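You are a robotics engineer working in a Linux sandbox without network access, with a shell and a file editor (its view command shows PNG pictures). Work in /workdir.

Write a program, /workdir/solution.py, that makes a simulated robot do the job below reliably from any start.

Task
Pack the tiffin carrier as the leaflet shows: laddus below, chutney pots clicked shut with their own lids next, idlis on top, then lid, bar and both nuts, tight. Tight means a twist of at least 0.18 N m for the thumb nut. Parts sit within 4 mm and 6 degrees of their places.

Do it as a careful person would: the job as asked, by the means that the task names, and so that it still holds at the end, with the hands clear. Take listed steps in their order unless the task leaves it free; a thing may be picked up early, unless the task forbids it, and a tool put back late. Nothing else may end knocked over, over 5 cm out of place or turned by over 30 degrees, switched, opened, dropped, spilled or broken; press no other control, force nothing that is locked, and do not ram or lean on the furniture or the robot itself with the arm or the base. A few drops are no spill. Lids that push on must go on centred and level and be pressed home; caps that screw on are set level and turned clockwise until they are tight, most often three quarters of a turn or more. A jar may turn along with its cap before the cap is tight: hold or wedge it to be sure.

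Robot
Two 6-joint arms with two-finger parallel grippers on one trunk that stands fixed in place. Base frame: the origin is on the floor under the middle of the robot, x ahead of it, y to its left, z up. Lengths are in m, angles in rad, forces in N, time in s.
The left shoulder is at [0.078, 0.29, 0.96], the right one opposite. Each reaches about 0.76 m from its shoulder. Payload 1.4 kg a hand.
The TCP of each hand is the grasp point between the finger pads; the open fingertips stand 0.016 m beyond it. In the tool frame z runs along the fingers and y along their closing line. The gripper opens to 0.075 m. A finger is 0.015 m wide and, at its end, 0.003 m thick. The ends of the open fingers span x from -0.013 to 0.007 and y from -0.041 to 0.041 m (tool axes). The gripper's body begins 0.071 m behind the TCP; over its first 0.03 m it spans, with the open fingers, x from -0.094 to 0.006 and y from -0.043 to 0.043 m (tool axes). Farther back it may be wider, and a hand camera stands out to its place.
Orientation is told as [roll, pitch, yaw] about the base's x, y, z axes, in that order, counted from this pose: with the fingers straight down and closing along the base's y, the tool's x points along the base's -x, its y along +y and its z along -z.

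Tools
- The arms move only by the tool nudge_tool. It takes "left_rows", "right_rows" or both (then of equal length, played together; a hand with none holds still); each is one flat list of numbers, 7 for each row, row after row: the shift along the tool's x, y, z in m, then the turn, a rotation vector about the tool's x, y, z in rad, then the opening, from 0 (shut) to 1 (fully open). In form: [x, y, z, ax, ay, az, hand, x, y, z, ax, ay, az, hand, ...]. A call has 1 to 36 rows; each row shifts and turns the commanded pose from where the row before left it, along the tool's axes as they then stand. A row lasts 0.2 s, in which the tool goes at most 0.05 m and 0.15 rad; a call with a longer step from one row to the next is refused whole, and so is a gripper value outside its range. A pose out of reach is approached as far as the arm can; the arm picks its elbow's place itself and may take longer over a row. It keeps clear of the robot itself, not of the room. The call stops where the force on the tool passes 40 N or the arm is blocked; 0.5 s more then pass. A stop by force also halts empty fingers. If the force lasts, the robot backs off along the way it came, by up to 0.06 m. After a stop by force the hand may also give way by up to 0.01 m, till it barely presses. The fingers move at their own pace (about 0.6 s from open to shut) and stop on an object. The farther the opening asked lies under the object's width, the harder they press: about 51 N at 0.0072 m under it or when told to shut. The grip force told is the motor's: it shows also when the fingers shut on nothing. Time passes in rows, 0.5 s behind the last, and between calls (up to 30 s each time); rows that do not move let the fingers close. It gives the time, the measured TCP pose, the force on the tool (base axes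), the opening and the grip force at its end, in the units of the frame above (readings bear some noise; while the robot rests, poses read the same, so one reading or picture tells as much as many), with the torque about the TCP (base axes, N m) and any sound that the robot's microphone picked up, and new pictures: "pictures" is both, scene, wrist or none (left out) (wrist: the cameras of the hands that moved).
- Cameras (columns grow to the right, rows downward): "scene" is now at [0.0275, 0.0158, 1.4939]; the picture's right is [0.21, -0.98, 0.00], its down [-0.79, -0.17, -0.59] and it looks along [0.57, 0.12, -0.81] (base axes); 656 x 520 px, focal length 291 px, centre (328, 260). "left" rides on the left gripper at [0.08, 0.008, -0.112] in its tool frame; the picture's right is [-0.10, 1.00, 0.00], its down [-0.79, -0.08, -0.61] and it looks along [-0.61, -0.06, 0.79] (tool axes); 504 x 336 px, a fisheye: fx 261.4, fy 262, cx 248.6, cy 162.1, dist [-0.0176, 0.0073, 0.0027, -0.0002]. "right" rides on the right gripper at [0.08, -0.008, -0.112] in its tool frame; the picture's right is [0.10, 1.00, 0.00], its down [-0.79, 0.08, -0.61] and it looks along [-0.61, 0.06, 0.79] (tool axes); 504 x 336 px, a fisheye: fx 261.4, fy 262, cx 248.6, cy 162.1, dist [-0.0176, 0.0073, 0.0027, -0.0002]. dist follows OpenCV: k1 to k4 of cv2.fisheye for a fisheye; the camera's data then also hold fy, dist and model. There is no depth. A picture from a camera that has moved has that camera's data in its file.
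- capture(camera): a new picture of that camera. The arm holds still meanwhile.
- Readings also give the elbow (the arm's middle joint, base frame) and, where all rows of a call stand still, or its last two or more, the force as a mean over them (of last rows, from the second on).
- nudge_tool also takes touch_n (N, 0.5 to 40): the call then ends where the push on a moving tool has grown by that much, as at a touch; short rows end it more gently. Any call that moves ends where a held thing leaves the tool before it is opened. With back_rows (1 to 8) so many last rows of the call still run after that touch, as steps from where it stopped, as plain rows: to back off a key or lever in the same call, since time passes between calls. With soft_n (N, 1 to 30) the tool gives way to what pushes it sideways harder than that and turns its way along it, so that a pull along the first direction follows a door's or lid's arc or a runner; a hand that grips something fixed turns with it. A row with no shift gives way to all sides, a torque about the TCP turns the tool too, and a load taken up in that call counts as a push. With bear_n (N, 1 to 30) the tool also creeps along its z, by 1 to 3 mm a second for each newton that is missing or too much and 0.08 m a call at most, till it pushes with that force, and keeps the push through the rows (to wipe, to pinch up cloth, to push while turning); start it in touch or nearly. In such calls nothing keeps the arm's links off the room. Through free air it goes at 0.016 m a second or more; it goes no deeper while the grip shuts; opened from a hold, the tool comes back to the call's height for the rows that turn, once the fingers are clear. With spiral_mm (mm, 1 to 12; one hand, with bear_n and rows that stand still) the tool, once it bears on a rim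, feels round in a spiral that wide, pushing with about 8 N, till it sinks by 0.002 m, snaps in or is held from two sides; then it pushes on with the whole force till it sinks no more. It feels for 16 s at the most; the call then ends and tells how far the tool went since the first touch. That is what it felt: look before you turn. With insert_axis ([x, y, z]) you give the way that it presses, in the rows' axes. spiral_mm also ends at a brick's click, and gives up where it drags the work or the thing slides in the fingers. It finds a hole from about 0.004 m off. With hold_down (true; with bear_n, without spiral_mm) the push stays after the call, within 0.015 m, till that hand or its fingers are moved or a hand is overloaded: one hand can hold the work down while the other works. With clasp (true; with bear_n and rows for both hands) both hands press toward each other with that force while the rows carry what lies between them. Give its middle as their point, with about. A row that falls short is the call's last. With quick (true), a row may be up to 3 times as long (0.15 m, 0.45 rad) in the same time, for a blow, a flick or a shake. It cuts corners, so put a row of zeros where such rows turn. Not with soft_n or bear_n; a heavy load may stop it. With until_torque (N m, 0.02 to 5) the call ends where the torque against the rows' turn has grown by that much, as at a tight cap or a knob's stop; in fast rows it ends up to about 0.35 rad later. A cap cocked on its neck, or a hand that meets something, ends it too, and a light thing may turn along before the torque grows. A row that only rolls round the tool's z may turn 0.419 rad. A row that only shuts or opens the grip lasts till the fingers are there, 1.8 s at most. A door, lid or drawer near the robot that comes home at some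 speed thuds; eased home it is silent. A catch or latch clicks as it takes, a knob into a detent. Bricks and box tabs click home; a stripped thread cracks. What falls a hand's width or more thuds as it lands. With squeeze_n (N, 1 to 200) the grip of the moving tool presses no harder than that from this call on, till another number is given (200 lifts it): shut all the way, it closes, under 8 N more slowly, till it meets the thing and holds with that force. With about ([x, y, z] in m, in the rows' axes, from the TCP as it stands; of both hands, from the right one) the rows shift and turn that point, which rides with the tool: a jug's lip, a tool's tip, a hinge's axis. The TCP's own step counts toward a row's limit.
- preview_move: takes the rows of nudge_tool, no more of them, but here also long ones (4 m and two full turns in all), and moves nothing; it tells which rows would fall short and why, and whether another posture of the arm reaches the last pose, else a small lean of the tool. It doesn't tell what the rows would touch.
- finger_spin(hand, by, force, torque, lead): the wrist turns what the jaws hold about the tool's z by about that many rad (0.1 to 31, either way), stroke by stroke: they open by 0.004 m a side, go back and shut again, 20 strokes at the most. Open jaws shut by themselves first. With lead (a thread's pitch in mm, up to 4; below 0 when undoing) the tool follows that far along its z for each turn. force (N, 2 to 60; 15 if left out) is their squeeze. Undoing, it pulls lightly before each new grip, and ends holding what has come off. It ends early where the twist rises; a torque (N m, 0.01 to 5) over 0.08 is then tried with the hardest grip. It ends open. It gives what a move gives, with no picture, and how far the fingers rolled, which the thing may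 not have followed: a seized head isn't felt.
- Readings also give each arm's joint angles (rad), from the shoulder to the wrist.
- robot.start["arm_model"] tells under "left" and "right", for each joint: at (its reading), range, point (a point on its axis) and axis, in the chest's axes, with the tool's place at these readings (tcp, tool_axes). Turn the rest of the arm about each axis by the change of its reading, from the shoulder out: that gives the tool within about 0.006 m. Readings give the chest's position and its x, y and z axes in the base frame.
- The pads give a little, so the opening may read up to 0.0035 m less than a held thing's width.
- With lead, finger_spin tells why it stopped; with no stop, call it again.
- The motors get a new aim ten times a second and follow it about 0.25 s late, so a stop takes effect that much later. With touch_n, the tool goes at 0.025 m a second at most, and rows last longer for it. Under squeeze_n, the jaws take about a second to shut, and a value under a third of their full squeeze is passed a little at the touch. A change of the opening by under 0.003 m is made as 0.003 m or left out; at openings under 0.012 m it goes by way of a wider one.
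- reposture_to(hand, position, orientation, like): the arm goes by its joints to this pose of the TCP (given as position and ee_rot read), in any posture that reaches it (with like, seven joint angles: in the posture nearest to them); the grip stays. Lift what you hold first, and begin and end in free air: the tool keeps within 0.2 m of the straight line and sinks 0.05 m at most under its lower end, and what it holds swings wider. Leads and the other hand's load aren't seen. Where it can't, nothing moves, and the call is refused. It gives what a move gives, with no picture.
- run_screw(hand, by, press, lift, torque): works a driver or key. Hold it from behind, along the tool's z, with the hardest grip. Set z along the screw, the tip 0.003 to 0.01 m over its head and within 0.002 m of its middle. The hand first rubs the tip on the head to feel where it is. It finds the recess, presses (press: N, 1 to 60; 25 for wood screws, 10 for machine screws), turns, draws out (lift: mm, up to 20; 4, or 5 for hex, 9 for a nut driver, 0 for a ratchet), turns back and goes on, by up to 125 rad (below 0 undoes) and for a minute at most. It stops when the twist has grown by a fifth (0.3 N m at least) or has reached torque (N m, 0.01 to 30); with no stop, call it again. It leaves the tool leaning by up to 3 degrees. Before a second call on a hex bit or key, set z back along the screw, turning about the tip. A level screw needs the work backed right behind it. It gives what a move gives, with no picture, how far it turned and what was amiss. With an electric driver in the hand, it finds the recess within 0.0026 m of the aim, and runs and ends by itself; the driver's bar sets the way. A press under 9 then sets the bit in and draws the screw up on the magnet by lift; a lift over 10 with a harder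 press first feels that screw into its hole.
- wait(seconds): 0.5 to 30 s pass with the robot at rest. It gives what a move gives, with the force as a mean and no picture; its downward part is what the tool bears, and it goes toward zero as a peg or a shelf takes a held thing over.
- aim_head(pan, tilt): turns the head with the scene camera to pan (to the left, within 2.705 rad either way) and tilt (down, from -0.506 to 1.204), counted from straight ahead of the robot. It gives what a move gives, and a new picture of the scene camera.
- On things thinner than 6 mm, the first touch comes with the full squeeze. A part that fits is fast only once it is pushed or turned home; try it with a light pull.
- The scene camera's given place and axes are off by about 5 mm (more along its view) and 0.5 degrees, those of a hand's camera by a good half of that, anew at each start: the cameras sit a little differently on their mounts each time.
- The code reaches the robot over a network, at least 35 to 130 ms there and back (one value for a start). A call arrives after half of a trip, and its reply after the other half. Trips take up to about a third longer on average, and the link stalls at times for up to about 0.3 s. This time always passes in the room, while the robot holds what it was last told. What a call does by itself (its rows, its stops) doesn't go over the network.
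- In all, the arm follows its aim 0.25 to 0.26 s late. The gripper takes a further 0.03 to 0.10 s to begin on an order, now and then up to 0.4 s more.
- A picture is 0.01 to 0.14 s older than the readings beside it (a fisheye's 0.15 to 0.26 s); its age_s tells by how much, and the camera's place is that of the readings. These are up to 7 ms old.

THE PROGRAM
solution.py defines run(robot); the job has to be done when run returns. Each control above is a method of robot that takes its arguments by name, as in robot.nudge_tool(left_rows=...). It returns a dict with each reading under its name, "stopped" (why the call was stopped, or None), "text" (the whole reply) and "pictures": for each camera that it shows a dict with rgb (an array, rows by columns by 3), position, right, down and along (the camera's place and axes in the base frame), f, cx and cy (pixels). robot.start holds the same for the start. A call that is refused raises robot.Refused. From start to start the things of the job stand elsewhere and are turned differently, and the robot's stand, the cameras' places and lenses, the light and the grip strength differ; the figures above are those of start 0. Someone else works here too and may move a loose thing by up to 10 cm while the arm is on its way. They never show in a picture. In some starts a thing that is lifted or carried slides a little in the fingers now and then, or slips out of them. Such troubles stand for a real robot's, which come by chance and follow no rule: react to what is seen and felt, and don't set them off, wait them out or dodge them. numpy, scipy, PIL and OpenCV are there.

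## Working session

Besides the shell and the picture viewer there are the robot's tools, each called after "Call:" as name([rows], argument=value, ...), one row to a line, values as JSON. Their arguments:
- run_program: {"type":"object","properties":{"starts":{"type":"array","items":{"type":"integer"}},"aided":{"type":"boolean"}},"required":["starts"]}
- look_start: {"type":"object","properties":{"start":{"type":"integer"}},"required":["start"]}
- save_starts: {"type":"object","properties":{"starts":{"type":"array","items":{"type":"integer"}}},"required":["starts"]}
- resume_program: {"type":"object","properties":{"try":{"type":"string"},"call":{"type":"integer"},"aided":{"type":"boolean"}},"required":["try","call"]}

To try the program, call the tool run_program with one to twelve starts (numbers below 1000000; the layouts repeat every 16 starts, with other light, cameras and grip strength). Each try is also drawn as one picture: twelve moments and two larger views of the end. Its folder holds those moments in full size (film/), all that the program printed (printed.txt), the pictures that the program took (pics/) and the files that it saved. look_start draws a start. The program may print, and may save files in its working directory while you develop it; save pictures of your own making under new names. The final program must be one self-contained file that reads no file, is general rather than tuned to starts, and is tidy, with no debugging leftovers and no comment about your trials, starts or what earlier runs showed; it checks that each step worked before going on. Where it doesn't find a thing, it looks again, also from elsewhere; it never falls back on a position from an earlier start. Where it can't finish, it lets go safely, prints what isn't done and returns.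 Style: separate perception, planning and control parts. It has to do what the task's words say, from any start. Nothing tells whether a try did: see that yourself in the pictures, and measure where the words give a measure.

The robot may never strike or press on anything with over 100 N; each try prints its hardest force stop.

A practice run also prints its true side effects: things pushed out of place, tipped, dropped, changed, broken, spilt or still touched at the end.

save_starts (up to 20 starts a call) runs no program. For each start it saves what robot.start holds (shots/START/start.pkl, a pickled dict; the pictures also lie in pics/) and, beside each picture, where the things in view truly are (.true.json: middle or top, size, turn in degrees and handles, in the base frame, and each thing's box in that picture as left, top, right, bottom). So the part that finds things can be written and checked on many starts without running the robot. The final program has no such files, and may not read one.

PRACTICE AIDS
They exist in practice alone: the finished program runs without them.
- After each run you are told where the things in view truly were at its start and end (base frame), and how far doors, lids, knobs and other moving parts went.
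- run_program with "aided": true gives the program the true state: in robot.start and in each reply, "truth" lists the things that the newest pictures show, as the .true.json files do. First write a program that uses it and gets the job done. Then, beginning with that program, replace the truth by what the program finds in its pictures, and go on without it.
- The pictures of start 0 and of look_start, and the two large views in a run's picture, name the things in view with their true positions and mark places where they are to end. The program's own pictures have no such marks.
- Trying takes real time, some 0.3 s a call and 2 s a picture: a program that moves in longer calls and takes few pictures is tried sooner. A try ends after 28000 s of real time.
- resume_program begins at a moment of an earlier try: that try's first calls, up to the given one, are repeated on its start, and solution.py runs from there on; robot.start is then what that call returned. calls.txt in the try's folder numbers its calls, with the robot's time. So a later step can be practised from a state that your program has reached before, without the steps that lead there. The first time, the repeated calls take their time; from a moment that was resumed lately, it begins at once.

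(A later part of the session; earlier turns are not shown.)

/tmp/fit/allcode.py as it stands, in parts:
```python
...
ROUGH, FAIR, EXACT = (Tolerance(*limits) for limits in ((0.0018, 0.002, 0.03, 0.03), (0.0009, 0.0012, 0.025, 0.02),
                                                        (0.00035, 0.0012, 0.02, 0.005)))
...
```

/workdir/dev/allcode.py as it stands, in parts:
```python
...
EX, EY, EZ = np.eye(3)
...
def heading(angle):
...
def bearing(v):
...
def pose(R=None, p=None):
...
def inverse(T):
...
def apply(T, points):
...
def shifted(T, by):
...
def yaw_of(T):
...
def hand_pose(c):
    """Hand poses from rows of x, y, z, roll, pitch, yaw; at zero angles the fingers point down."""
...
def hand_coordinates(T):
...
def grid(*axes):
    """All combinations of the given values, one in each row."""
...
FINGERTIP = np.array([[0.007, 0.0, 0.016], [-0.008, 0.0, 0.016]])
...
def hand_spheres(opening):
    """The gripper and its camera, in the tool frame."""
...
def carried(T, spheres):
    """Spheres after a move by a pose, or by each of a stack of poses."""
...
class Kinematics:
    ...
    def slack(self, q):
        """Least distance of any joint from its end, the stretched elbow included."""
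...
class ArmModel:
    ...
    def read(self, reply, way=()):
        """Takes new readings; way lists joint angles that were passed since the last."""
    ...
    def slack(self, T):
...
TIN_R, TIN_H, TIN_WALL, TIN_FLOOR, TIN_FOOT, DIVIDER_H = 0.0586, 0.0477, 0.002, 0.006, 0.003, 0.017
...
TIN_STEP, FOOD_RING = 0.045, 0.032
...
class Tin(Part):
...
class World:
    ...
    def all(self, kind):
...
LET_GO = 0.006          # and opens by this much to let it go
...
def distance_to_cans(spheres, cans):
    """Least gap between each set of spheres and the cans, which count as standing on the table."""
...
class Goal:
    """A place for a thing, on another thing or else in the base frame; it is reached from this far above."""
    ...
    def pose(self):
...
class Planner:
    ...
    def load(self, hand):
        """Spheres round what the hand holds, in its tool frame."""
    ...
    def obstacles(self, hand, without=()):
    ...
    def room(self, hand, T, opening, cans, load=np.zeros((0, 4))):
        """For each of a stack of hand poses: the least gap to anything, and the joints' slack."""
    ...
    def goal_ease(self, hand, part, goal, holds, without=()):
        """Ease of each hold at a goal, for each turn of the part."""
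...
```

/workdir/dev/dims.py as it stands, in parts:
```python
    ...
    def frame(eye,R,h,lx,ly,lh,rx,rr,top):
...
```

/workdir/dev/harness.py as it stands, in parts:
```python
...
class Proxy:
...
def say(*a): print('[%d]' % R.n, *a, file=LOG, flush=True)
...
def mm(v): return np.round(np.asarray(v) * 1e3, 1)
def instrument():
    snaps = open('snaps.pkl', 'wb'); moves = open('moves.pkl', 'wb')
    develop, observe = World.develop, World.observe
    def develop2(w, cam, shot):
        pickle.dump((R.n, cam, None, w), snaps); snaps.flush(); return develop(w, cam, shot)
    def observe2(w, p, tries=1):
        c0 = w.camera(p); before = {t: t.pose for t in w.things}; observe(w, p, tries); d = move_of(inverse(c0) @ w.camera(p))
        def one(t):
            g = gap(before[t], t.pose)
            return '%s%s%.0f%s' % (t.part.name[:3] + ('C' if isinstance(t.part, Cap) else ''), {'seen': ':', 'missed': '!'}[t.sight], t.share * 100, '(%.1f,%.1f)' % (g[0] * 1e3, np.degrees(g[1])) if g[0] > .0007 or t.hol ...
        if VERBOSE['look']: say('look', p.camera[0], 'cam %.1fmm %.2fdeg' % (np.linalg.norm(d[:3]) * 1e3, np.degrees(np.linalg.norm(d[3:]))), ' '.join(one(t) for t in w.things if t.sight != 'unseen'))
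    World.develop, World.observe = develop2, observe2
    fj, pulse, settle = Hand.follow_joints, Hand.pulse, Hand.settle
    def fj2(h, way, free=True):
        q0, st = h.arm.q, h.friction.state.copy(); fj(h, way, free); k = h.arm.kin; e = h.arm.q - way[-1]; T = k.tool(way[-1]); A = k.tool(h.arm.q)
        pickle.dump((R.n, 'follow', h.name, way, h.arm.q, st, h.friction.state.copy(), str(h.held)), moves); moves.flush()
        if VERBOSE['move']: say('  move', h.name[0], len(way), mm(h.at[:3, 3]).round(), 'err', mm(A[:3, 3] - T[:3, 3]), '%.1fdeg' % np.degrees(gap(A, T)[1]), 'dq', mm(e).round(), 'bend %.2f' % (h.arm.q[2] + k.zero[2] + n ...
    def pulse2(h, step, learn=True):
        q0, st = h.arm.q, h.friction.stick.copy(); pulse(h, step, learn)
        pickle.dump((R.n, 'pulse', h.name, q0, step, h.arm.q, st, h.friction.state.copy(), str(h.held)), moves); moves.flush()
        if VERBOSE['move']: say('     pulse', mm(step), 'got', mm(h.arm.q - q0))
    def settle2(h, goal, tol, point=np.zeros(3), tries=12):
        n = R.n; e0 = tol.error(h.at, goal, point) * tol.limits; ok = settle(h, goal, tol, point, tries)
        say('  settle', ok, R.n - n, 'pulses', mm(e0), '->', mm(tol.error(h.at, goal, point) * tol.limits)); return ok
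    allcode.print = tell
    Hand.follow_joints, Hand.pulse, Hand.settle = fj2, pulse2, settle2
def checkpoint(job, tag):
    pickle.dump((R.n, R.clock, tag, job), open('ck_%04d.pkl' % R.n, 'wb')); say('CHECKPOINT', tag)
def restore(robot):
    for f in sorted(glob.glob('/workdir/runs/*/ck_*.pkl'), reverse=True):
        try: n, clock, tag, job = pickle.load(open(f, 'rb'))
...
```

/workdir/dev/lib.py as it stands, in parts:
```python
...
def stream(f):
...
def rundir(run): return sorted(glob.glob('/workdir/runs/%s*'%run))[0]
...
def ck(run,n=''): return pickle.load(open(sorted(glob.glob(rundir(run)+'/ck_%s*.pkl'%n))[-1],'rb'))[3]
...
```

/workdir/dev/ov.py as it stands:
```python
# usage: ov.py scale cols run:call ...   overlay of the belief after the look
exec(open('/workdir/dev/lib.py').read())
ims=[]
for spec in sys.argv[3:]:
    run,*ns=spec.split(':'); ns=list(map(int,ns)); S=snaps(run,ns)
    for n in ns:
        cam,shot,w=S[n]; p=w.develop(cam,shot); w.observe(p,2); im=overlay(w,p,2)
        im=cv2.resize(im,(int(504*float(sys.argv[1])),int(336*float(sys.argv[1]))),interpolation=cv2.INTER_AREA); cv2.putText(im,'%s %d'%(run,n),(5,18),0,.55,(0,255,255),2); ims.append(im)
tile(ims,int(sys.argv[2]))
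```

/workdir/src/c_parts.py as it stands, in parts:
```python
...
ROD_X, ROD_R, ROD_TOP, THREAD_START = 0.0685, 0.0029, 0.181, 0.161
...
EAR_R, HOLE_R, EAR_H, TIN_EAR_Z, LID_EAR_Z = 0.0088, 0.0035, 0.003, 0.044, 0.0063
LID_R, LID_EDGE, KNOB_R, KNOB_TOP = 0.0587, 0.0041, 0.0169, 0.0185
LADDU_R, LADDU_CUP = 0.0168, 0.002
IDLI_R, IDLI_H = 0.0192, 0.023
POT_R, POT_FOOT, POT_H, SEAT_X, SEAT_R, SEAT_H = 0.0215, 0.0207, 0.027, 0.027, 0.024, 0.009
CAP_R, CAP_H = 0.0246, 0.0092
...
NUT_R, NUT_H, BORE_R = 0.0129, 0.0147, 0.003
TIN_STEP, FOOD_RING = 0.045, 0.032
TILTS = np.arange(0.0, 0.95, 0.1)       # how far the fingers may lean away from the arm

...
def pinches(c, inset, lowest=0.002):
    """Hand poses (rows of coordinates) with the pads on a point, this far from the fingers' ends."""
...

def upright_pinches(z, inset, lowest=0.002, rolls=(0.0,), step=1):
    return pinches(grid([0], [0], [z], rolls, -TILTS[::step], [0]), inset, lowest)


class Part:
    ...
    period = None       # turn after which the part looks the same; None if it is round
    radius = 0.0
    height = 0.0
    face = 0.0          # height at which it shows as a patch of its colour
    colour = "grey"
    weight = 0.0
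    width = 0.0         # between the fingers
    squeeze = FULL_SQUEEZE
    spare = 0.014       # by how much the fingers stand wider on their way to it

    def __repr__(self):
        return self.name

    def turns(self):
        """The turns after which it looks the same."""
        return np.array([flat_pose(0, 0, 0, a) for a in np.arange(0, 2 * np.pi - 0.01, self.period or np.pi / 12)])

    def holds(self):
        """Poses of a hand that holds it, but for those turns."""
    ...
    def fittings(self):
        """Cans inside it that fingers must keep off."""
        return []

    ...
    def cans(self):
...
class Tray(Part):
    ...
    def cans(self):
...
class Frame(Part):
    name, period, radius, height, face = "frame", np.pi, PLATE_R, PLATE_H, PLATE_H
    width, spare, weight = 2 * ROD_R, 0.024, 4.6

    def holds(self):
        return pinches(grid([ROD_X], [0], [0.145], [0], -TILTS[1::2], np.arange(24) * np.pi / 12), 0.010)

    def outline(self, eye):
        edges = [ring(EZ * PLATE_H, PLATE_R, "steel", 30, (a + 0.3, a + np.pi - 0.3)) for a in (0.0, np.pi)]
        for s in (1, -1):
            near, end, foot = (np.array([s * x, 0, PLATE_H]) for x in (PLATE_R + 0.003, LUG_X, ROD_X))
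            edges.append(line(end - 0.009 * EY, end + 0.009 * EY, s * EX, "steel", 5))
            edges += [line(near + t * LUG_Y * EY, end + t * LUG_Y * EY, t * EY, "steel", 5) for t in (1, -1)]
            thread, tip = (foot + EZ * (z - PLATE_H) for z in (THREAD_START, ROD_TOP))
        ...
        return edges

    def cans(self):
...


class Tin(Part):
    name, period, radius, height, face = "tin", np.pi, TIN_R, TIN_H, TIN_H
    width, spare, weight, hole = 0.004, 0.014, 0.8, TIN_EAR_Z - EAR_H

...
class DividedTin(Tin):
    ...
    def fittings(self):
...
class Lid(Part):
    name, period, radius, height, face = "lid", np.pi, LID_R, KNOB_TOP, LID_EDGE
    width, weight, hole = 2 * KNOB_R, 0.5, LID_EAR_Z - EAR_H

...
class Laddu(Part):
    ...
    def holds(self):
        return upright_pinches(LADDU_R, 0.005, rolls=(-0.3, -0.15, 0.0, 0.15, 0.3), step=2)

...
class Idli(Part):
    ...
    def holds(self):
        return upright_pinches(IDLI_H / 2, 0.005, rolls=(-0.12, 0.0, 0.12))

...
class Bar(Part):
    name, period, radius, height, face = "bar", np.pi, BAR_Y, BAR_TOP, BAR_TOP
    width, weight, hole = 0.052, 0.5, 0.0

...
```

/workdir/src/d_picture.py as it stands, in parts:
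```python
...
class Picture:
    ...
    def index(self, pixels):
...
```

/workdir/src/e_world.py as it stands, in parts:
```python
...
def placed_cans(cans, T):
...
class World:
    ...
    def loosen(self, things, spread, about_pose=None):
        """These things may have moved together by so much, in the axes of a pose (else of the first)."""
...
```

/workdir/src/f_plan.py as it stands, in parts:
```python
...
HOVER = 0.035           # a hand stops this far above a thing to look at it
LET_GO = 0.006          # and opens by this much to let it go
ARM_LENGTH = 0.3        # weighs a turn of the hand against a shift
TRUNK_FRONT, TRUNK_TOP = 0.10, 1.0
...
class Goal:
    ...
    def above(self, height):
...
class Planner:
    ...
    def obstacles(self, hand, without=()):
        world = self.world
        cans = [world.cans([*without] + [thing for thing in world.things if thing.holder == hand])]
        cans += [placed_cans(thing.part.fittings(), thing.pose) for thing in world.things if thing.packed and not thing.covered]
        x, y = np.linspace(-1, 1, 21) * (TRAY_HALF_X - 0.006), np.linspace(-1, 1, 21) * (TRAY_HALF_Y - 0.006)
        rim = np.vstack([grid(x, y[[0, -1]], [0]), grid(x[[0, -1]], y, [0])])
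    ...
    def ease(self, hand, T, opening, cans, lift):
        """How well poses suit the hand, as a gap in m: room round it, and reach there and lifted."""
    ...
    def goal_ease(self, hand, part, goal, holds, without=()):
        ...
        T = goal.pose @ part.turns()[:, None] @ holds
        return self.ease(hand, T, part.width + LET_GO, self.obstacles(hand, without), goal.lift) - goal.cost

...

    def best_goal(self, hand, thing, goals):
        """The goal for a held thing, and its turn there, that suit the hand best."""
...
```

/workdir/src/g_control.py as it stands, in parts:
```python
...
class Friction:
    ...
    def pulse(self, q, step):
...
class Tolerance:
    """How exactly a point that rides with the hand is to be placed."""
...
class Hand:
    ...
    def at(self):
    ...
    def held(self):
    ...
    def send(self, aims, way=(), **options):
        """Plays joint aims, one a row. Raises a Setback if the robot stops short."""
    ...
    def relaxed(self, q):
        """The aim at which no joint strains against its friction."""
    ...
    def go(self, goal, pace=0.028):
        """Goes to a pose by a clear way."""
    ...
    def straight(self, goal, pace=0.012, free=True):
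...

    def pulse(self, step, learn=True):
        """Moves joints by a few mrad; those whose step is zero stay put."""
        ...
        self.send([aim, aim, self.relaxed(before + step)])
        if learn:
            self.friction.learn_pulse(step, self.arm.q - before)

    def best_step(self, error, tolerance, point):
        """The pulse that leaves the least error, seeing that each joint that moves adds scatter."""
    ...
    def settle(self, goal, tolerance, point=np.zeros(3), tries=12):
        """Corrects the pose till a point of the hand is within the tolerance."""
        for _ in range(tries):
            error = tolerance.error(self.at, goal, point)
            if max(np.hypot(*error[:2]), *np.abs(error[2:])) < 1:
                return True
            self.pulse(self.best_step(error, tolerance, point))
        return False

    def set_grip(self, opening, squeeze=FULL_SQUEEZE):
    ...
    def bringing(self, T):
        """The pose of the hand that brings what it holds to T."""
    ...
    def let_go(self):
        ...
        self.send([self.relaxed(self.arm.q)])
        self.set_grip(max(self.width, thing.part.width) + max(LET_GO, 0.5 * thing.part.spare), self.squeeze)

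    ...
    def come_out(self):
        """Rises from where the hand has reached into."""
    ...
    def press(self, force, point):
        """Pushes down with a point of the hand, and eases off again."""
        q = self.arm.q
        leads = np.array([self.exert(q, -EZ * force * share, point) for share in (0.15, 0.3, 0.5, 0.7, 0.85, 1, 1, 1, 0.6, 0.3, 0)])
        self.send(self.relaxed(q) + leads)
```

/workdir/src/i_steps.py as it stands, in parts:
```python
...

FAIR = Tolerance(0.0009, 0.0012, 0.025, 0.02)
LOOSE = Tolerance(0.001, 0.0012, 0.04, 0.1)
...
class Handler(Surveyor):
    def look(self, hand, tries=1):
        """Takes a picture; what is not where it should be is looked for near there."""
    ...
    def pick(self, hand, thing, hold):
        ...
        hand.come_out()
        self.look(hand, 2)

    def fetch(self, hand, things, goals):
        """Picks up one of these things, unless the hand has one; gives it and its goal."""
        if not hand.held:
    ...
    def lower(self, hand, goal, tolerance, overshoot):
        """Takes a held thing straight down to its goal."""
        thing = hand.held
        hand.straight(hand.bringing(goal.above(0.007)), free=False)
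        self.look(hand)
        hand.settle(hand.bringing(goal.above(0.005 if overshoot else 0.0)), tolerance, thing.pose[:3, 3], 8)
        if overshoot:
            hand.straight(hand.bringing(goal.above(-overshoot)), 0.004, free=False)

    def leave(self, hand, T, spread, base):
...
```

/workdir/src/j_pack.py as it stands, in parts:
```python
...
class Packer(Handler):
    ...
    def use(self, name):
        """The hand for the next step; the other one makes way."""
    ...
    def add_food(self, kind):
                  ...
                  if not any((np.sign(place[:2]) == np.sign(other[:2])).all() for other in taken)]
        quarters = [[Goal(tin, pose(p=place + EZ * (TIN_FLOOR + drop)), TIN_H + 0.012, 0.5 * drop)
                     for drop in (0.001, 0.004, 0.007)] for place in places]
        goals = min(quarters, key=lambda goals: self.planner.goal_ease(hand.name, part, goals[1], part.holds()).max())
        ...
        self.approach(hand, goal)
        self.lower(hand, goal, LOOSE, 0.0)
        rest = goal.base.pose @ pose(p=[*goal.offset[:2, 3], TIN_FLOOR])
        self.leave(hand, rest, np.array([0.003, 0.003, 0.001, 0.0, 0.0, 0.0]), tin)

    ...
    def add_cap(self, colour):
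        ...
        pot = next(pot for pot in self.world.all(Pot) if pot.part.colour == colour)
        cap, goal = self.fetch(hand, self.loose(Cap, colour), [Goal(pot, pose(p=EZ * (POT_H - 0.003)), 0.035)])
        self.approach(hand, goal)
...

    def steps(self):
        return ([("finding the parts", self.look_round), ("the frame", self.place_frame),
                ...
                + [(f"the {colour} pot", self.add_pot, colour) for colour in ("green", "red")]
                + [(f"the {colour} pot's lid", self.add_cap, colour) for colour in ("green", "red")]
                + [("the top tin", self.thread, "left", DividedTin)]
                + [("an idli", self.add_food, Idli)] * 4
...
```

View /workdir/dev/v.png

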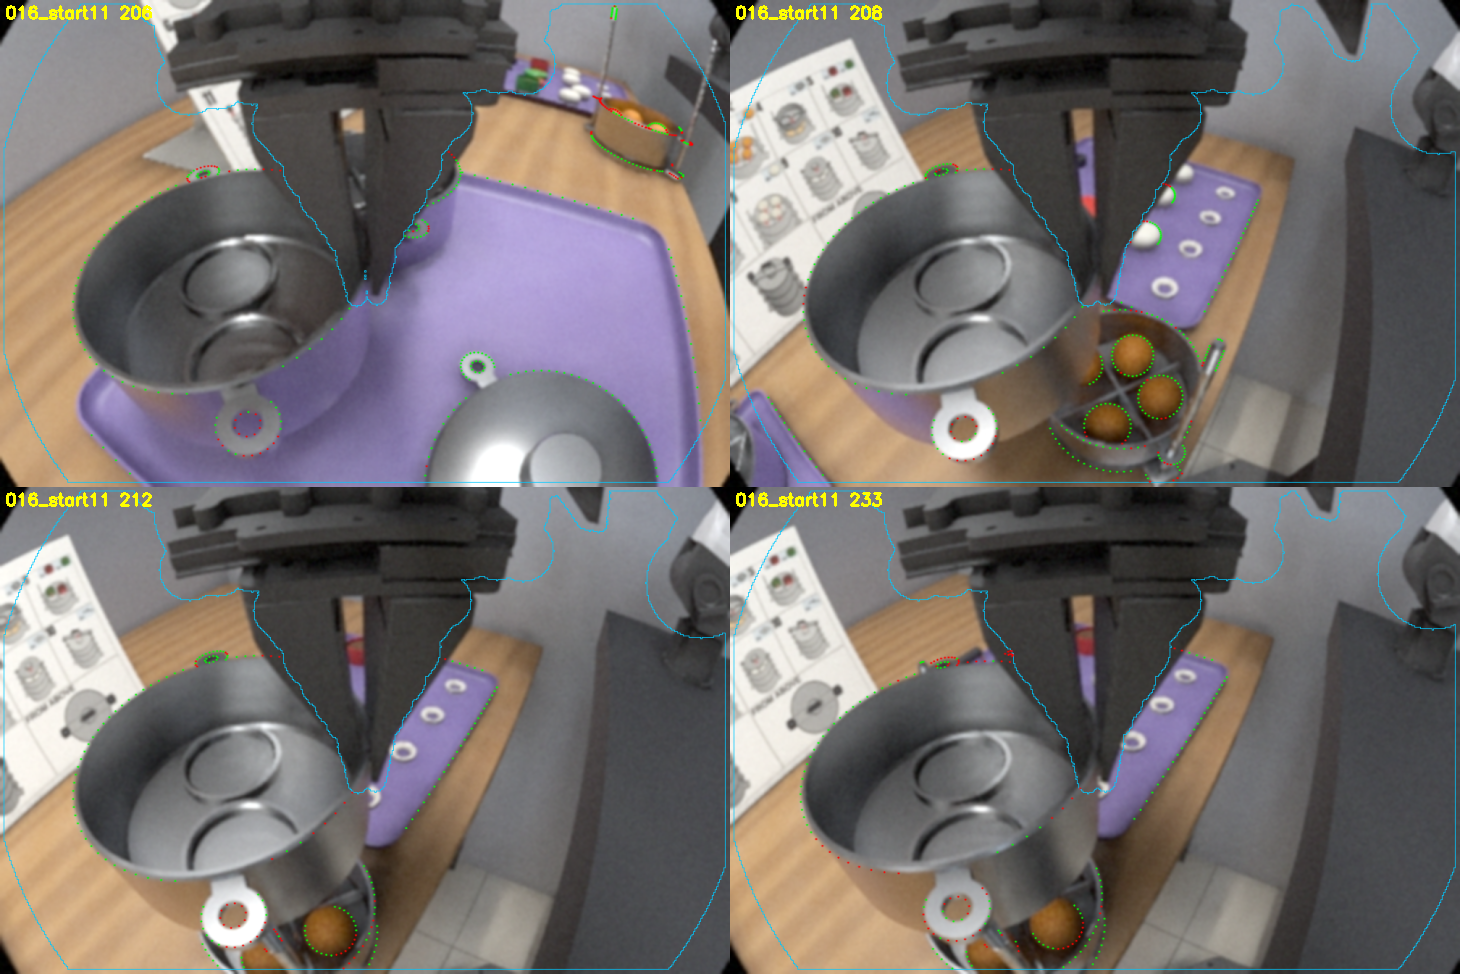

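```bash
cd /workdir && sed -n '/STEP 4/,/STEP 5/p' runs/016_start11/log.txt | sed 's/ dq .*F / F /' | cut -c1-150 | tail -n 19; python3 - <<'EOF'
exec(open('/workdir/dev/lib.py').read())
for n,name,kw,r in stream('/workdir/runs/016_start11/calls.pkl'):
    if 134<=n<=152: print(n,r.get('clock'),[(np.round(np.array(x['centre'])*1e3).astype(int).tolist(),x['tilt']) for x in r.get('truth') or [] if x['name']=='laddu' and x['centre'][1]>0])
EOF
```

```text
[132] look r cam 0.5mm 0.07deg tra:98 lad:83 idl:90 idl:82 idl:80 redC:100 greC:100 gre:95 bar:90 lad:76(0.3,0.1) lad:100 div!0
[134]   move r 36 [344.  91. 844.] err [1.7 3.5 4.2] 1.2deg F [-1.9, -3.1, -1.3] w 33.5
[135] look r cam 1.0mm 0.24deg tra:97 tra:100 lad:92(2.2,1.6) idl:100 idl:97 idl:97 idl:70 redC:100 greC:98 red:70 gre:95 bar:78 nut:64 lad:100 lad:96
[136]   move r 12 [340.  89. 788.] err [-1.7 -1.1  0.1] 1.1deg F [1.4, 5.5, 0.1] w 33.2
[137] look r cam 0.8mm 0.19deg tra:100 tra:87 lad!0(2.2,0.3) idl:80 idl:74 redC:100 greC:95 red:61 gre:80 bar:53 nut!31 lad:100 lad!0(0.1,0.0) div:64 
[138]      pulse [ -7.   11.9   0.  -15.5   0.    5. ] got [ 0.3  1.6 -1.1  0.5  0.8  2.6]
[139]      pulse [ -7.   10.9   0.  -15.5   0.    2.7] got [-0.2  0.2 -0.6  1.5 -1.8  0.9]
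[140]      pulse [ -6.9  11.    0.  -15.5   0.    3.3] got [ 0.1  0.8 -4.5  3.4 -0.9  1.5]
[141]      pulse [ -7.3  12.5   0.  -15.5   0.    3.1] got [-1.4 -1.   1.8 -2.5 -0.4  5. ]
[142]      pulse [ -6.1  12.8   0.  -15.    0.    0. ] got [ -0.2   8.7 -17.7  10.5  -0.9  -1.9]
[143]      pulse [ -6.2  12.9   0.  -15.5   0.    1.2] got [-0.   3.1 -5.4  5.2 -0.7  2.7]
[144]      pulse [ -6.5  12.5   0.  -15.5   0.    1.1] got [ 0.  -1.5  3.4 -2.   0.3 -1.5]
[145]      pulse [ -6.6  12.6   0.  -15.    0.    2.2] got [-0.4  0.9 -0.9  4.1 -0.2  0.9]
[145]   settle False 8 pulses [ 5.3  1.9 -6.7  5.7 16.3 -1.3] -> [ 4.9  2.4 -6.8  8.2 14.2 10.2]
[148]   move r 12 [347. 102. 839.] err [ 9.4 15.6 -5.9] 4.2deg F [3.4, 6.6, 0.3] w 40.2
[149] look r cam 1.0mm 0.09deg tra:77 tra:100 lad!0 idl:97 idl:97 idl:93 idl:63 redC:100 greC:98 red:72 nut:59 lad:97 lad!0 lad:100 nut:75 div:72 div:
[149] CHECKPOINT 4
[149] TRUE frame [319.  75.] 147.0| tin(-1,-1,z9,y0) laddu(17,-32,z4,t37) laddu(-33,-19,z7,t71)
[149] STEP 5 a laddu
134 330.7 [([311, 106, 772], 1), ([354, 82, 830], 3)]
135 None [([311, 106, 772], 1), ([354, 82, 830], 3)]
136 334.6 [([322, 112, 773], 42), ([346, 78, 773], 2)]
137 None [([322, 112, 773], 42), ([346, 78, 773], 2)]
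138 336.3 [([322, 112, 773], 42), ([346, 78, 773], 2)]
139 337.5 [([322, 112, 773], 42), ([346, 78, 773], 2)]
140 338.7 [([322, 113, 772], 40), ([346, 79, 774], 1)]
141 339.8 [([322, 112, 772], 40), ([346, 79, 774], 1)]
142 341.0 [([323, 113, 772], 40), ([346, 79, 774], 1)]
143 342.2 [([323, 113, 772], 40), ([346, 79, 774], 2)]
144 343.4 [([323, 113, 772], 40), ([346, 79, 774], 2)]
145 344.6 [([323, 113, 773], 40), ([346, 79, 774], 1)]
146 345.3 [([323, 113, 773], 40), ([346, 79, 774], 1)]
147 347.4 [([322, 111, 773], 37), ([346, 78, 774], 4)]
148 351.2 [([322, 111, 772], 37), ([357, 73, 772], 71)]
149 None [([322, 111, 772], 37), ([357, 73, 772], 71)]
150 357.4 [([322, 111, 772], 37), ([357, 73, 772], 71)]
151 None [([322, 111, 772], 37), ([357, 73, 772], 71)]
152 360.5 [([322, 111, 772], 37), ([357, 73, 772], 71)]
```

```bash
cd /workdir && cat > dev/t2.py <<'EOF'
exec(open('/workdir/dev/lib.py').read())
for run in ('016_start11','016_start0'):
  for f in sorted(glob.glob(rundir(run)+'/ck_*'))[2:6]:
    j=pickle.load(open(f,'rb'))[3]; j.world.arms['left'].q=ck(run,'0057').world.arms['left'].q; tin=j.stack[-1]; part=Laddu(); H=part.holds(); out=[]
    for place in FOOD_RING*heading((np.arange(4)+.5)*np.pi/2):
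        o=[]
        for drop in (.001,.004,.007):
            g=Goal(tin,pose(p=place+EZ*(TIN_FLOOR+drop)),TIN_H+.012); e=j.planner.goal_ease('right',part,g,H); o.append(e.max()*1e3)
            if drop==.004:
                a,b=np.unravel_index(e.argmax(),e.shape); T=g.pose@part.turns()[a]@H[b]; c=hand_coordinates(T); x='rpy %s gap %.1f'%(c[3:].round(1),1e3*j.planner.room('right',T[None],part.width+LET_GO,j.planner.obstacles('right'))[0][0])
        out.append('%s %s'%(np.round(o,1),x))
    print(run,f[-8:-4],[ (apply(inverse(tin.pose),t.pose[:3,3])[:2]*1e3).round() for t in j.world.all(Laddu) if t.packed]); print('   '+'\n   '.join(out))
EOF
python3 dev/t2.py; python3 dev/ov.py 1.45 2 016_start11:135:137
```

```text
016_start11 0105 []
   [1.2 3.1 3.1] rpy [0.  0.  0.4] gap 4.4
   [1.2 2.  2.9] rpy [ 0.  -0.   1.5] gap 2.9
   [-0.5  0.1  1. ] rpy [-0.3 -0.6  1.5] gap 1.3
   [-0.3  0.3  1.8] rpy [ 0.  -0.6  1.5] gap 1.2
016_start11 0124 [array([ 23., -23.])]
   [1.4 2.9 3.5] rpy [ 0.  -0.   0.4] gap 4.1
   [1.2 2.1 2.9] rpy [-0.  -0.   1.5] gap 3.1
   [-1.2  0.2  1. ] rpy [-0.3 -0.6  1.5] gap 1.3
   [-0.2  0.3  1.5] rpy [-0.  -0.6  1.5] gap 1.2
016_start11 0149 [array([ 23., -22.]), array([-23., -23.])]
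   [0.6 1.7 3.4] rpy [ 0.1 -0.2  0.5] gap 2.5
   [1.2 2.1 3. ] rpy [0.  0.  1.5] gap 3.0
   [-0.3  0.7  1. ] rpy [-0.1 -0.2  2.8] gap 1.4
   [-0.2  0.3  1.7] rpy [ 0.  -0.6  1.5] gap 1.2
016_start11 0175 [array([ 24., -24.]), array([21., 22.]), array([-31., -23.])]
   [1.4 1.5 1.5] rpy [ 0.  -0.   0.5] gap 2.2
   [-0.   1.2  1.8] rpy [ 0.  -0.2  1.5] gap 1.8
   [-1.5 -0.3  0.5] rpy [-0.3 -0.2  2.6] gap 0.5
   [-0.6  0.3  1.6] rpy [ 0.  -0.6  1.5] gap 1.2
016_start0 0108 []
   [0.3 1.6 2.5] rpy [ 0.2 -0.2  0.3] gap 2.5
   [0.3 1.6 2.5] rpy [-0.2 -0.2  1.4] gap 2.5
   [-0.5  0.1  0.8] rpy [-0.3 -0.6  1.4] gap 1.3
   [-0.2  0.3  1.6] rpy [-0.  -0.6  1.4] gap 1.2
016_start0 0138 [array([ 23., -23.])]
   [0.6 1.6 2.6] rpy [ 0.2 -0.2  0.3] gap 2.4
   [0.2 1.6 2.3] rpy [-0.1 -0.2  1.4] gap 2.5
   [-0.8  0.2  0.8] rpy [-0.3 -0.6  1.4] gap 1.4
   [-0.3  0.3  1.2] rpy [ 0.  -0.6  1.4] gap 1.2
016_start0 0166 [array([-21., -22.]), array([ 22., -24.])]
   [1.2 1.6 2.4] rpy [ 0.2 -0.2  0.3] gap 2.4
   [0.3 1.6 2.3] rpy [-0.1 -0.2  1.3] gap 2.6
   [-1.6 -0.1  0.3] rpy [ 0.  -0.6  0.3] gap 1.2
   [-0.6 -0.1  0.9] rpy [ 0.  -0.6  1.1] gap 0.9
016_start0 0186 [array([-21., -22.]), array([ 22., -23.]), array([-23.,  18.])]
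   [0.9 1.3 1.7] rpy [ 0.  -0.2  0.3] gap 2.1
   [-0.5  0.4  1.3] rpy [-0.1 -0.2  1.1] gap 1.2
   [-1.1 -0.1  0.3] rpy [ 0.  -0.6  0.3] gap 1.2
   [-1.4 -0.1  0.8] rpy [ 0.  -0.6  1.1] gap 0.9
```

View /workdir/dev/v.png

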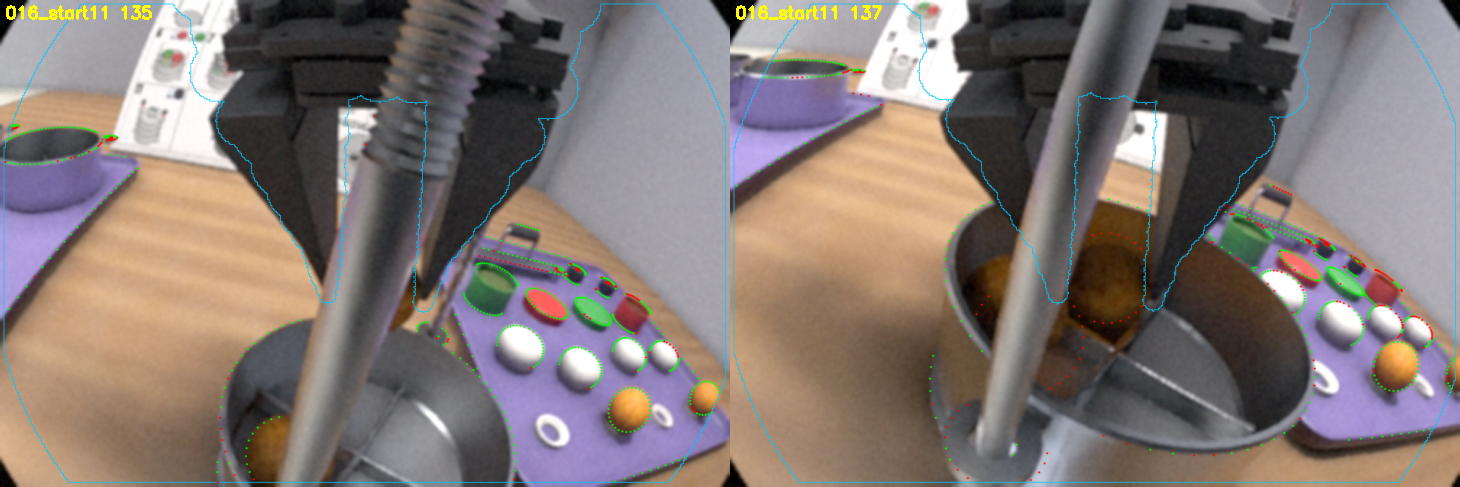

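```bash
cd /workdir && python3 - <<'EOF'
import cv2,glob,numpy as np
best=[]
for f in glob.glob('runs/00[2-5]*/pics/*.png'):
    im=cv2.imread(f).astype(int); white=(im.min(2)>170)&(im.max(2)-im.min(2)<35)
    best.append((white.mean(),f))
print([(round(a,2),f[5:]) for a,f in sorted(best)[::-1][:8]])
ims=[cv2.resize(cv2.imread(f),(504,336))[::-1,::-1] for a,f in sorted(best)[::-1][:6]]
cv2.imwrite('dev/v.png',np.vstack([np.hstack(ims[:3]),np.hstack(ims[3:])]))
EOF
```

```text
[(np.float64(0.12), '005_start1/pics/196_left.png'), (np.float64(0.11), '005_start1/pics/199_left.png'), (np.float64(0.11), '003_start1/pics/006_left.png'), (np.float64(0.1), '003_start1/pics/023_right.png'), (np.float64(0.09), '003_start1/pics/008_left.png'), (np.float64(0.08), '004_start1/pics/008_left.png'), (np.float64(0.08), '004_start1/pics/020_left.png'), (np.float64(0.08), '005_start1/pics/000_scene.png')]
```

View /workdir/dev/v.png

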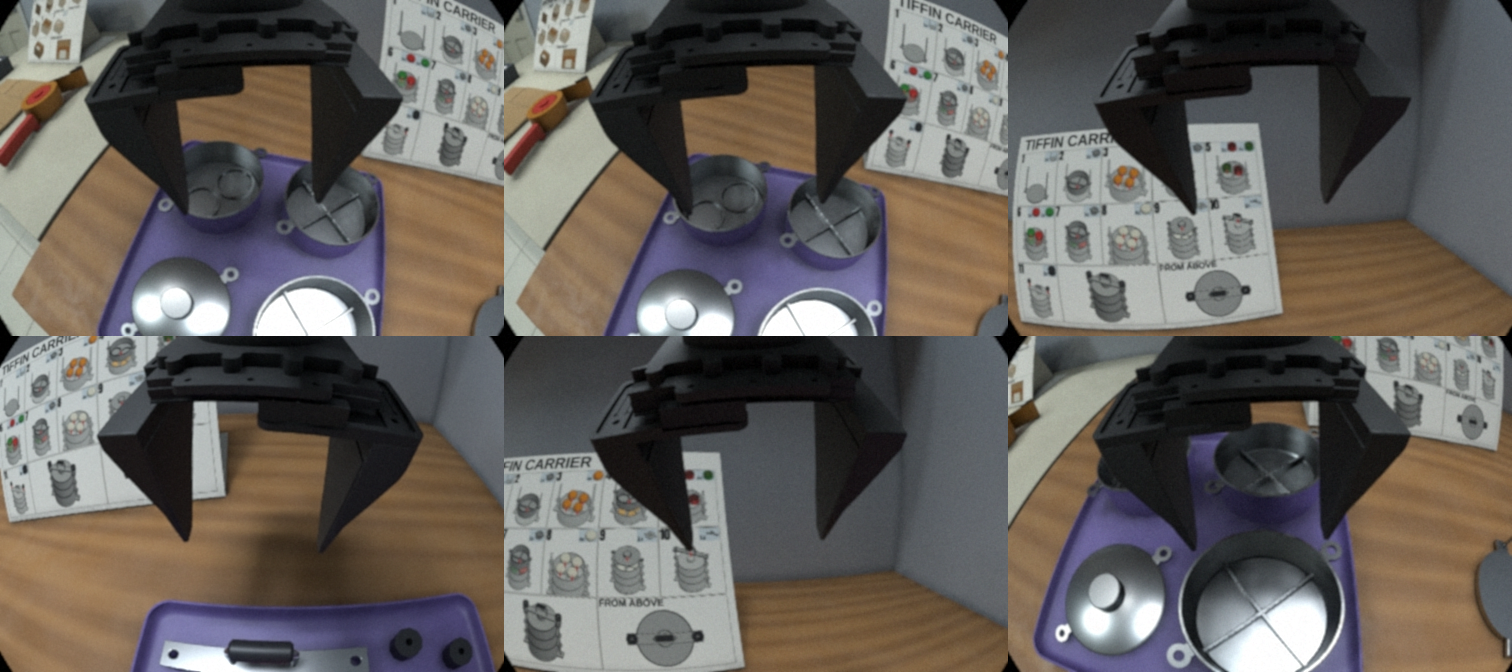

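```bash
cd /workdir && python3 - <<'EOF'
import cv2,glob,numpy as np
ims=[]
for f,pts in (('003_start1/pics/006_left.png',((118,180),(120,246))),('003_start1/pics/008_left.png',((70,170),(62,238)))):
    im=cv2.imread('runs/'+f)[::-1,::-1]
    for x,y in pts: ims.append(cv2.resize(im[y-28:y+28,x-28:x+28],(370,370),interpolation=cv2.INTER_LANCZOS4))
cv2.imwrite('dev/v.png',np.hstack(ims))
EOF
```

```text
(no output)
```

View /workdir/dev/v.png

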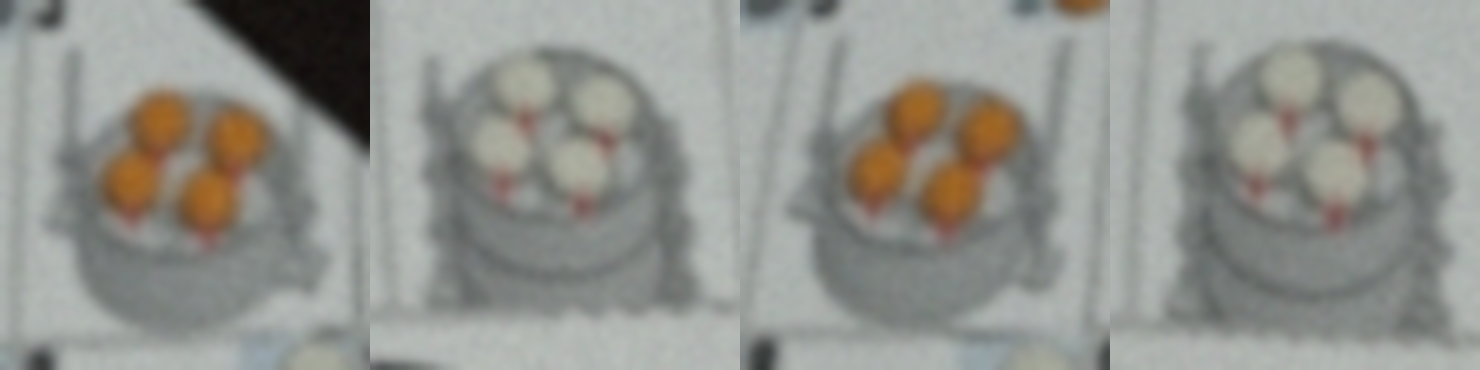

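```bash
cd /workdir && cat > dev/t2.py <<'EOF'
exec(open('/workdir/dev/lib.py').read())
j=ck('016_start11','0105'); w=j.world; w.arms['left'].q=ck('016_start11','0057').world.arms['left'].q; tin=j.stack[-1]; arm=w.arms['right']
places=FOOD_RING*heading((np.arange(4)+.5)*np.pi/2)
for part,dz,rolls in ((Laddu(),0,np.arange(-.4,.41,.1)),(Idli(),.09,np.arange(-.24,.25,.08))):
  P=tin.pose@pose(p=EZ*dz)
  rods=placed_cans(Frame().cans()[1:],j.frame.pose); wall=placed_cans(Tin().cans(),P); div=placed_cans(DividedTin().fittings(),P)
  for k,place in enumerate(places):
    nb=np.vstack([placed_cans(part.cans(),P@pose(p=p+EZ*TIN_FLOOR)) for i,p in enumerate(places) if i!=k])
    for inset,drop in ((.005,.002),(.003,.002),(.003,.005)):
        C=grid([0],[0],[part.height/2],rolls,-np.arange(-.2,.95,.1),np.arange(36)*np.pi/18); T=P@pose(p=place+EZ*(TIN_FLOOR+drop))@pinches(C,inset)
        ok=arm.slack(T)>.08; T=T[ok]; C=C[ok]; S=carried(T,hand_spheres(part.width+.004)); G=np.array([distance_to_cans(S,c) for c in (rods,wall,div,nb)])*1e3
        o=[]
        for m in (3,4):
            sc=np.minimum(G[0]-4,G[1:m].min(0)); b=sc.argmax(); o.append('%s %s'%(hand_coordinates(T[b])[3:].round(1),G[:,b].round(1)))
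        print(part,k,inset,drop,' | '.join(o))
print(np.degrees(yaw_of(tin.pose)),bearing(tin.pose[:3,3]-arm.kin.shoulder))
EOF
python3 dev/t2.py
```

```text
laddu 0 0.005 0.002 [-0.1  0.1  0.3] [ 7.6  8.9  2.9 -2.5] | [ 0.1 -0.3  0.3] [9.2 2.5 2.9 3.2]
laddu 0 0.003 0.002 [0.  0.1 0.4] [8.2 7.8 4.1 0.2] | [ 0.1 -0.3  0.3] [8.9 3.2 4.7 3.4]
laddu 0 0.003 0.005 [0.  0.2 0.4] [13.   7.8  6.4 -0.2] | [ 0.1 -0.3  0.3] [8.9 4.9 7.3 5. ]
laddu 1 0.005 0.002 [0.  0.1 1.7] [ 7.5  9.   2.7 -2. ] | [-0.1 -0.3  1.7] [10.3  2.4  2.9  3.4]
laddu 1 0.003 0.002 [-0.1 -0.2  1.5] [9.7 4.1 3.7 2.2] | [-0.1 -0.3  1.7] [10.5  3.1  4.8  3.6]
laddu 1 0.003 0.005 [0.  0.2 1.5] [11.3  7.5  6.4 -0.2] | [-0.1 -0.3  1.7] [10.5  4.6  7.4  5.2]
laddu 2 0.005 0.002 [-0.  -0.1  2.9] [7.3 2.2 3.3 3.1] | [-0.  -0.1  2.9] [7.3 2.2 3.3 3.1]
laddu 2 0.003 0.002 [-0.1 -0.1  2.9] [7.2 4.6 3.2 2.5] | [-0.  -0.1  2.9] [6.7 2.9 5.1 3.7]
laddu 2 0.003 0.005 [ 0.  -0.9  0.3] [ 8.4 11.   4.4 -0.3] | [-0.1 -0.5  0.3] [9.  5.2 4.1 4.7]
laddu 3 0.005 0.002 [ 0.1 -0.5  1.8] [7.3 2.  1.9 4.4] | [ 0.1 -0.5  1.8] [7.3 2.  1.9 4.4]
laddu 3 0.003 0.002 [ 0.1 -0.5  1.8] [7.5 2.6 3.7 4.9] | [ 0.1 -0.5  1.8] [7.5 2.6 3.7 4.9]
laddu 3 0.003 0.005 [-0.1 -0.9  1.7] [ 8.3 10.   5.  -1.2] | [ 0.1 -0.5  1.7] [10.6  5.4  4.   4.6]
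idli 0 0.005 0.002 [ 0.1 -0.2  0.1] [10.4 -0.1 -0.   2.4] | [ 0.1 -0.2  0.1] [10.4 -0.1 -0.   2.4]
idli 0 0.003 0.002 [ 0.1  0.  -0.1] [6.4 2.2 1.  0.2] | [ 0.  -0.2  0.3] [6.3 2.3 0.9 2.1]
idli 0 0.003 0.005 [ 0.  -0.1  0.3] [8.8 5.9 3.1 3. ] | [ 0.  -0.2  0.3] [7.1 3.6 3.4 3.9]
idli 1 0.005 0.002 [-0.1 -0.1  1.8] [ 7.   2.2 -0.2  1.2] | [-0.1 -0.1  1.8] [ 7.   2.2 -0.2  1.2]
idli 1 0.003 0.002 [-0.1 -0.   2. ] [7.2 2.1 1.1 0.2] | [ 0.  -0.2  1.7] [4.5 1.7 0.9 2.2]
idli 1 0.003 0.005 [ 0.  -0.1  1.8] [8.7 5.6 3.1 3. ] | [ 0.  -0.1  1.8] [8.7 5.6 3.1 3. ]
idli 2 0.005 0.002 [ 0.1 -0.   2.9] [14.1 -0.8 -0.7 -0.4] | [ 0.1 -0.   2.9] [14.1 -0.8 -0.7 -0.4]
idli 2 0.003 0.002 [0.1 0.1 2.9] [ 6.3  1.4  0.7 -0.6] | [ 0.1 -0.   2.9] [15.9 -0.4  1.3  0. ]
idli 2 0.003 0.005 [0.1 0.1 2.9] [9.3 2.6 3.6 0.7] | [-0.2 -0.6  0.1] [17.4  1.5  1.4  3.2]
idli 3 0.005 0.002 [-0.1  0.  -1. ] [13.1 -0.7 -0.8 -0.4] | [-0.1  0.  -1. ] [13.1 -0.7 -0.8 -0.4]
idli 3 0.003 0.002 [-0.1  0.1 -1. ] [ 5.8  1.6  0.7 -0.5] | [-0.1  0.  -1. ] [15.  -0.2  1.3  0. ]
idli 3 0.003 0.005 [-0.1  0.1 -1. ] [8.8 2.8 3.6 0.7] | [ 0.2 -0.7  1.8] [15.6  3.9  1.3  2.8]
145.1081428103247 0.9775661845688215
```

```bash
cd /workdir && python3 - <<'EOF'
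def sub(f,*pairs):
    s=open('src/'+f).read()
    for a,b in zip(pairs[::2],pairs[1::2]):
        assert a in s,(f,a); s=s.replace(a,b)
    open('src/'+f,'w').write(s)
open('dev/sub.py','w').write('''def sub(f,*pairs):
    s=open('/workdir/src/'+f).read()
    for a,b in zip(pairs[::2],pairs[1::2]):
        assert a in s,(f,a); s=s.replace(a,b)
    open('/workdir/src/'+f,'w').write(s)
def between(f,a,b,new):
    s=open('/workdir/src/'+f).read(); i=s.index(a); k=s.index(b,i+1) if b else len(s)
    open('/workdir/src/'+f,'w').write(s[:i]+new+s[k:])
''')
sub('c_parts.py',"upright_pinches(LADDU_R, 0.005, rolls=(-0.3, -0.15, 0.0, 0.15, 0.3), step=2)","upright_pinches(LADDU_R, 0.003, rolls=(-0.1, 0.0, 0.1))",
 "upright_pinches(IDLI_H / 2, 0.005, rolls=(-0.12, 0.0, 0.12))","upright_pinches(IDLI_H / 2, 0.003, rolls=(-0.14, 0.0, 0.14))",
 "def upright_pinches(z, inset, lowest=0.002, rolls=(0.0,), step=1):","def upright_pinches(z, inset, lowest=0.002, rolls=(0.0,)):","-TILTS[::step]","-TILTS",
 "    spare = 0.014       # by how much the fingers stand wider on their way to it\n","    spare = 0.014       # by how much the fingers stand wider on their way to it\n    release = 0.0045    # and when they leave it\n",
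 "width, spare, weight = 2 * ROD_R, 0.024, 4.6\n","width, spare, release, weight = 2 * ROD_R, 0.024, 0.016, 4.6\n\n    def fittings(self):\n        return [(s * ROD_X, 0, 0, ROD_R + 0.004, 0, ROD_TOP + 0.002) for s in (1, -1)]\n",
 "width, spare, weight, hole = 0.004, 0.014, 0.8, TIN_EAR_Z - EAR_H","width, release, weight, hole = 0.004, 0.008, 0.8, TIN_EAR_Z - EAR_H",
 "width, weight, hole = 2 * KNOB_R, 0.5,","width, release, weight, hole = 2 * KNOB_R, 0.010, 0.5,",
 "width, weight, hole = 0.052, 0.5, 0.0","width, release, weight, hole = 0.052, 0.010, 0.5, 0.0",
 '"""Cans inside it that fingers must keep off."""','"""Further cans that a hand must keep off."""',"0.045, 0.032\n","0.045, 0.0323\n")
sub('f_plan.py',"LET_GO = 0.006          # and opens by this much to let it go\n","","part.width + LET_GO","part.width + part.release",
 '''        cans = [world.cans([*without] + [thing for thing in world.things if thing.holder == hand])]
        cans += [placed_cans(thing.part.fittings(), thing.pose) for thing in world.things if thing.packed and not thing.covered]
''','''        without = [*without] + [thing for thing in world.things if thing.holder == hand]
        cans = [world.cans(without)] + [placed_cans(thing.part.fittings(), thing.pose) for thing in world.things
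                                        if thing.packed and thing not in without]
''','''    def best_goal(''','''    def best_push(self, hand, top, without):
        """The pose of the shut hand that has its fingertips' corner on a point, to push it down."""
        T = hand_pose(grid([top[0]], [top[1]], [top[2]], [0], [-0.2, -0.3, -0.4], np.arange(24) * np.pi / 12))
        T = T @ pose(p=-FINGERTIP[0])
        return T[self.ease(hand, T, 0.0, self.obstacles(hand, without), HOVER).argmax()]

    def best_goal(''')
sub('g_control.py',"max(LET_GO, 0.5 * thing.part.spare)","thing.part.release",
'''        for _ in range(tries):
            error = tolerance.error(self.at, goal, point)
            if max(np.hypot(*error[:2]), *np.abs(error[2:])) < 1:
                return True
            self.pulse(self.best_step(error, tolerance, point))
        return False
''','''        stick, stuck = self.friction.stick.copy(), 0
        while True:
            error = tolerance.error(self.at, goal, point)
            if max(np.hypot(*error[:2]), *np.abs(error[2:])) < 1:
                return True
            if stuck == 2:
                self.friction.stick = stick
            if stuck == 2 or tries == 0:
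                return False
            self.pulse(self.best_step(error, tolerance, point))
            left, tries = np.linalg.norm(tolerance.error(self.at, goal, point)), tries - 1
            stuck = stuck + 1 if left > max(0.8 * np.linalg.norm(error), 3) else 0
''',"    def pulse(self, step, learn=True):","    def pulse(self, step):","        if learn:\n            self.friction.learn_pulse","        self.friction.learn_pulse",
'''        self.send(self.relaxed(q) + leads)
''','''        self.send(self.relaxed(q) + leads)
        return "click" in self.reply["text"]
''','"""Pushes down with a point of the hand, and eases off again."""','"""Pushes down with a point of the hand and eases off again; tells whether there was a click."""')
sub('i_steps.py','''        hand.straight(hand.bringing(goal.above(0.007)), free=False)
        self.look(hand)
        hand.settle(hand.bringing(goal.above(0.005 if overshoot else 0.0)), tolerance, thing.pose[:3, 3], 8)
        if overshoot:
            hand.straight(hand.bringing(goal.above(-overshoot)), 0.004, free=False)
''','''        hand.straight(hand.bringing(goal.above(0.007)), free=False)
        self.look(hand)
        hand.settle(hand.bringing(goal.above(0.006)), tolerance, thing.pose[:3, 3], 8)
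        hand.straight(hand.bringing(goal.above(-overshoot)), 0.004, free=False)
''','''        self.look(hand, 2)
        hand.way_out = hand.at[2, 3]
''','''        self.look(hand, 2)
        hand.way_out = hand.at[2, 3]
        hand.settle(hand.bringing(goal.above(goal.lift)), ROUGH, hand.held.pose[:3, 3], 4)
''',"FAIR = Tol","ROUGH = Tolerance(0.002, 0.005, 0.03, 0.04)\nFAIR = Tol")
sub('j_pack.py',"TIN_H + 0.012, 0.5 * drop)\n                     for drop in (0.001, 0.004, 0.007)]","TIN_H + 0.008, 0.5 * drop)\n                     for drop in (0.002, 0.005)]",
'''        self.lower(hand, goal, LOOSE, 0.0)
''','''        self.lower(hand, goal, LOOSE, 0.0)
        hand.settle(hand.bringing(goal.pose), LOOSE, thing.pose[:3, 3], 3)
''','''    def steps(self):''','''    def click(self, colour):
        """Presses a pot's lid home with the shut fingers."""
        hand = self.use("right")
        pot, cap = (next(thing for thing in self.world.all(kind) if thing.part.colour == colour) for kind in (Pot, Cap))
        T = self.planner.best_push(hand.name, apply(cap.pose, EZ * CAP_H), [pot, cap])
        push, hand.opening = inverse(cap.pose) @ T, 0.0
        hand.go(shifted(T, 0.025 * EZ))
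        self.look(hand)
        hand.way_out = hand.at[2, 3]
        hand.straight(shifted(cap.pose @ push, 0.004 * EZ))
        hand.settle(shifted(cap.pose @ push, 0.003 * EZ), LOOSE, FINGERTIP[0], 5)
        hand.straight(shifted(cap.pose @ push, -0.002 * EZ), 0.004, free=False)
        clicked = any(hand.press(force, FINGERTIP[0]) for force in (8, 14, 20, 26, 32))
        hand.come_out()
        self.world.loosen([cap], np.array([0.0005, 0.0005, 0.003, 0.02, 0.02, 0.0]))
        self.look(hand, 2)
        print("click", clicked)

    def steps(self):''','''                + [(f"the {colour} pot's lid", self.add_cap, colour) for colour in ("green", "red")]
''','''                + [(f"the {colour} pot's lid", step, colour) for colour in ("green", "red") for step in (self.add_cap, self.click)]
''',"(POT_H - 0.003)), 0.035)","(POT_H - 0.004)), 0.035)")
s=open('dev/harness.py').read()
s=s.replace("def pulse2(h, step, learn=True):","def pulse2(h, step):").replace("pulse(h, step, learn)","pulse(h, step)")
s=s.replace("    allcode.print = tell\n","""    allcode.print = tell
    press = Hand.press
    def press2(h, force, point):
        a = apply(h.at, point); r = press(h, force, point); say('  press', force, r, 'moved', mm(apply(h.at, point) - a), h.reply[h.name + '_ft_force']); return r
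    Hand.press = press2
""")
open('dev/harness.py','w').write(s)
EOF
./build.sh dev steps
```

```text
(no output)
```

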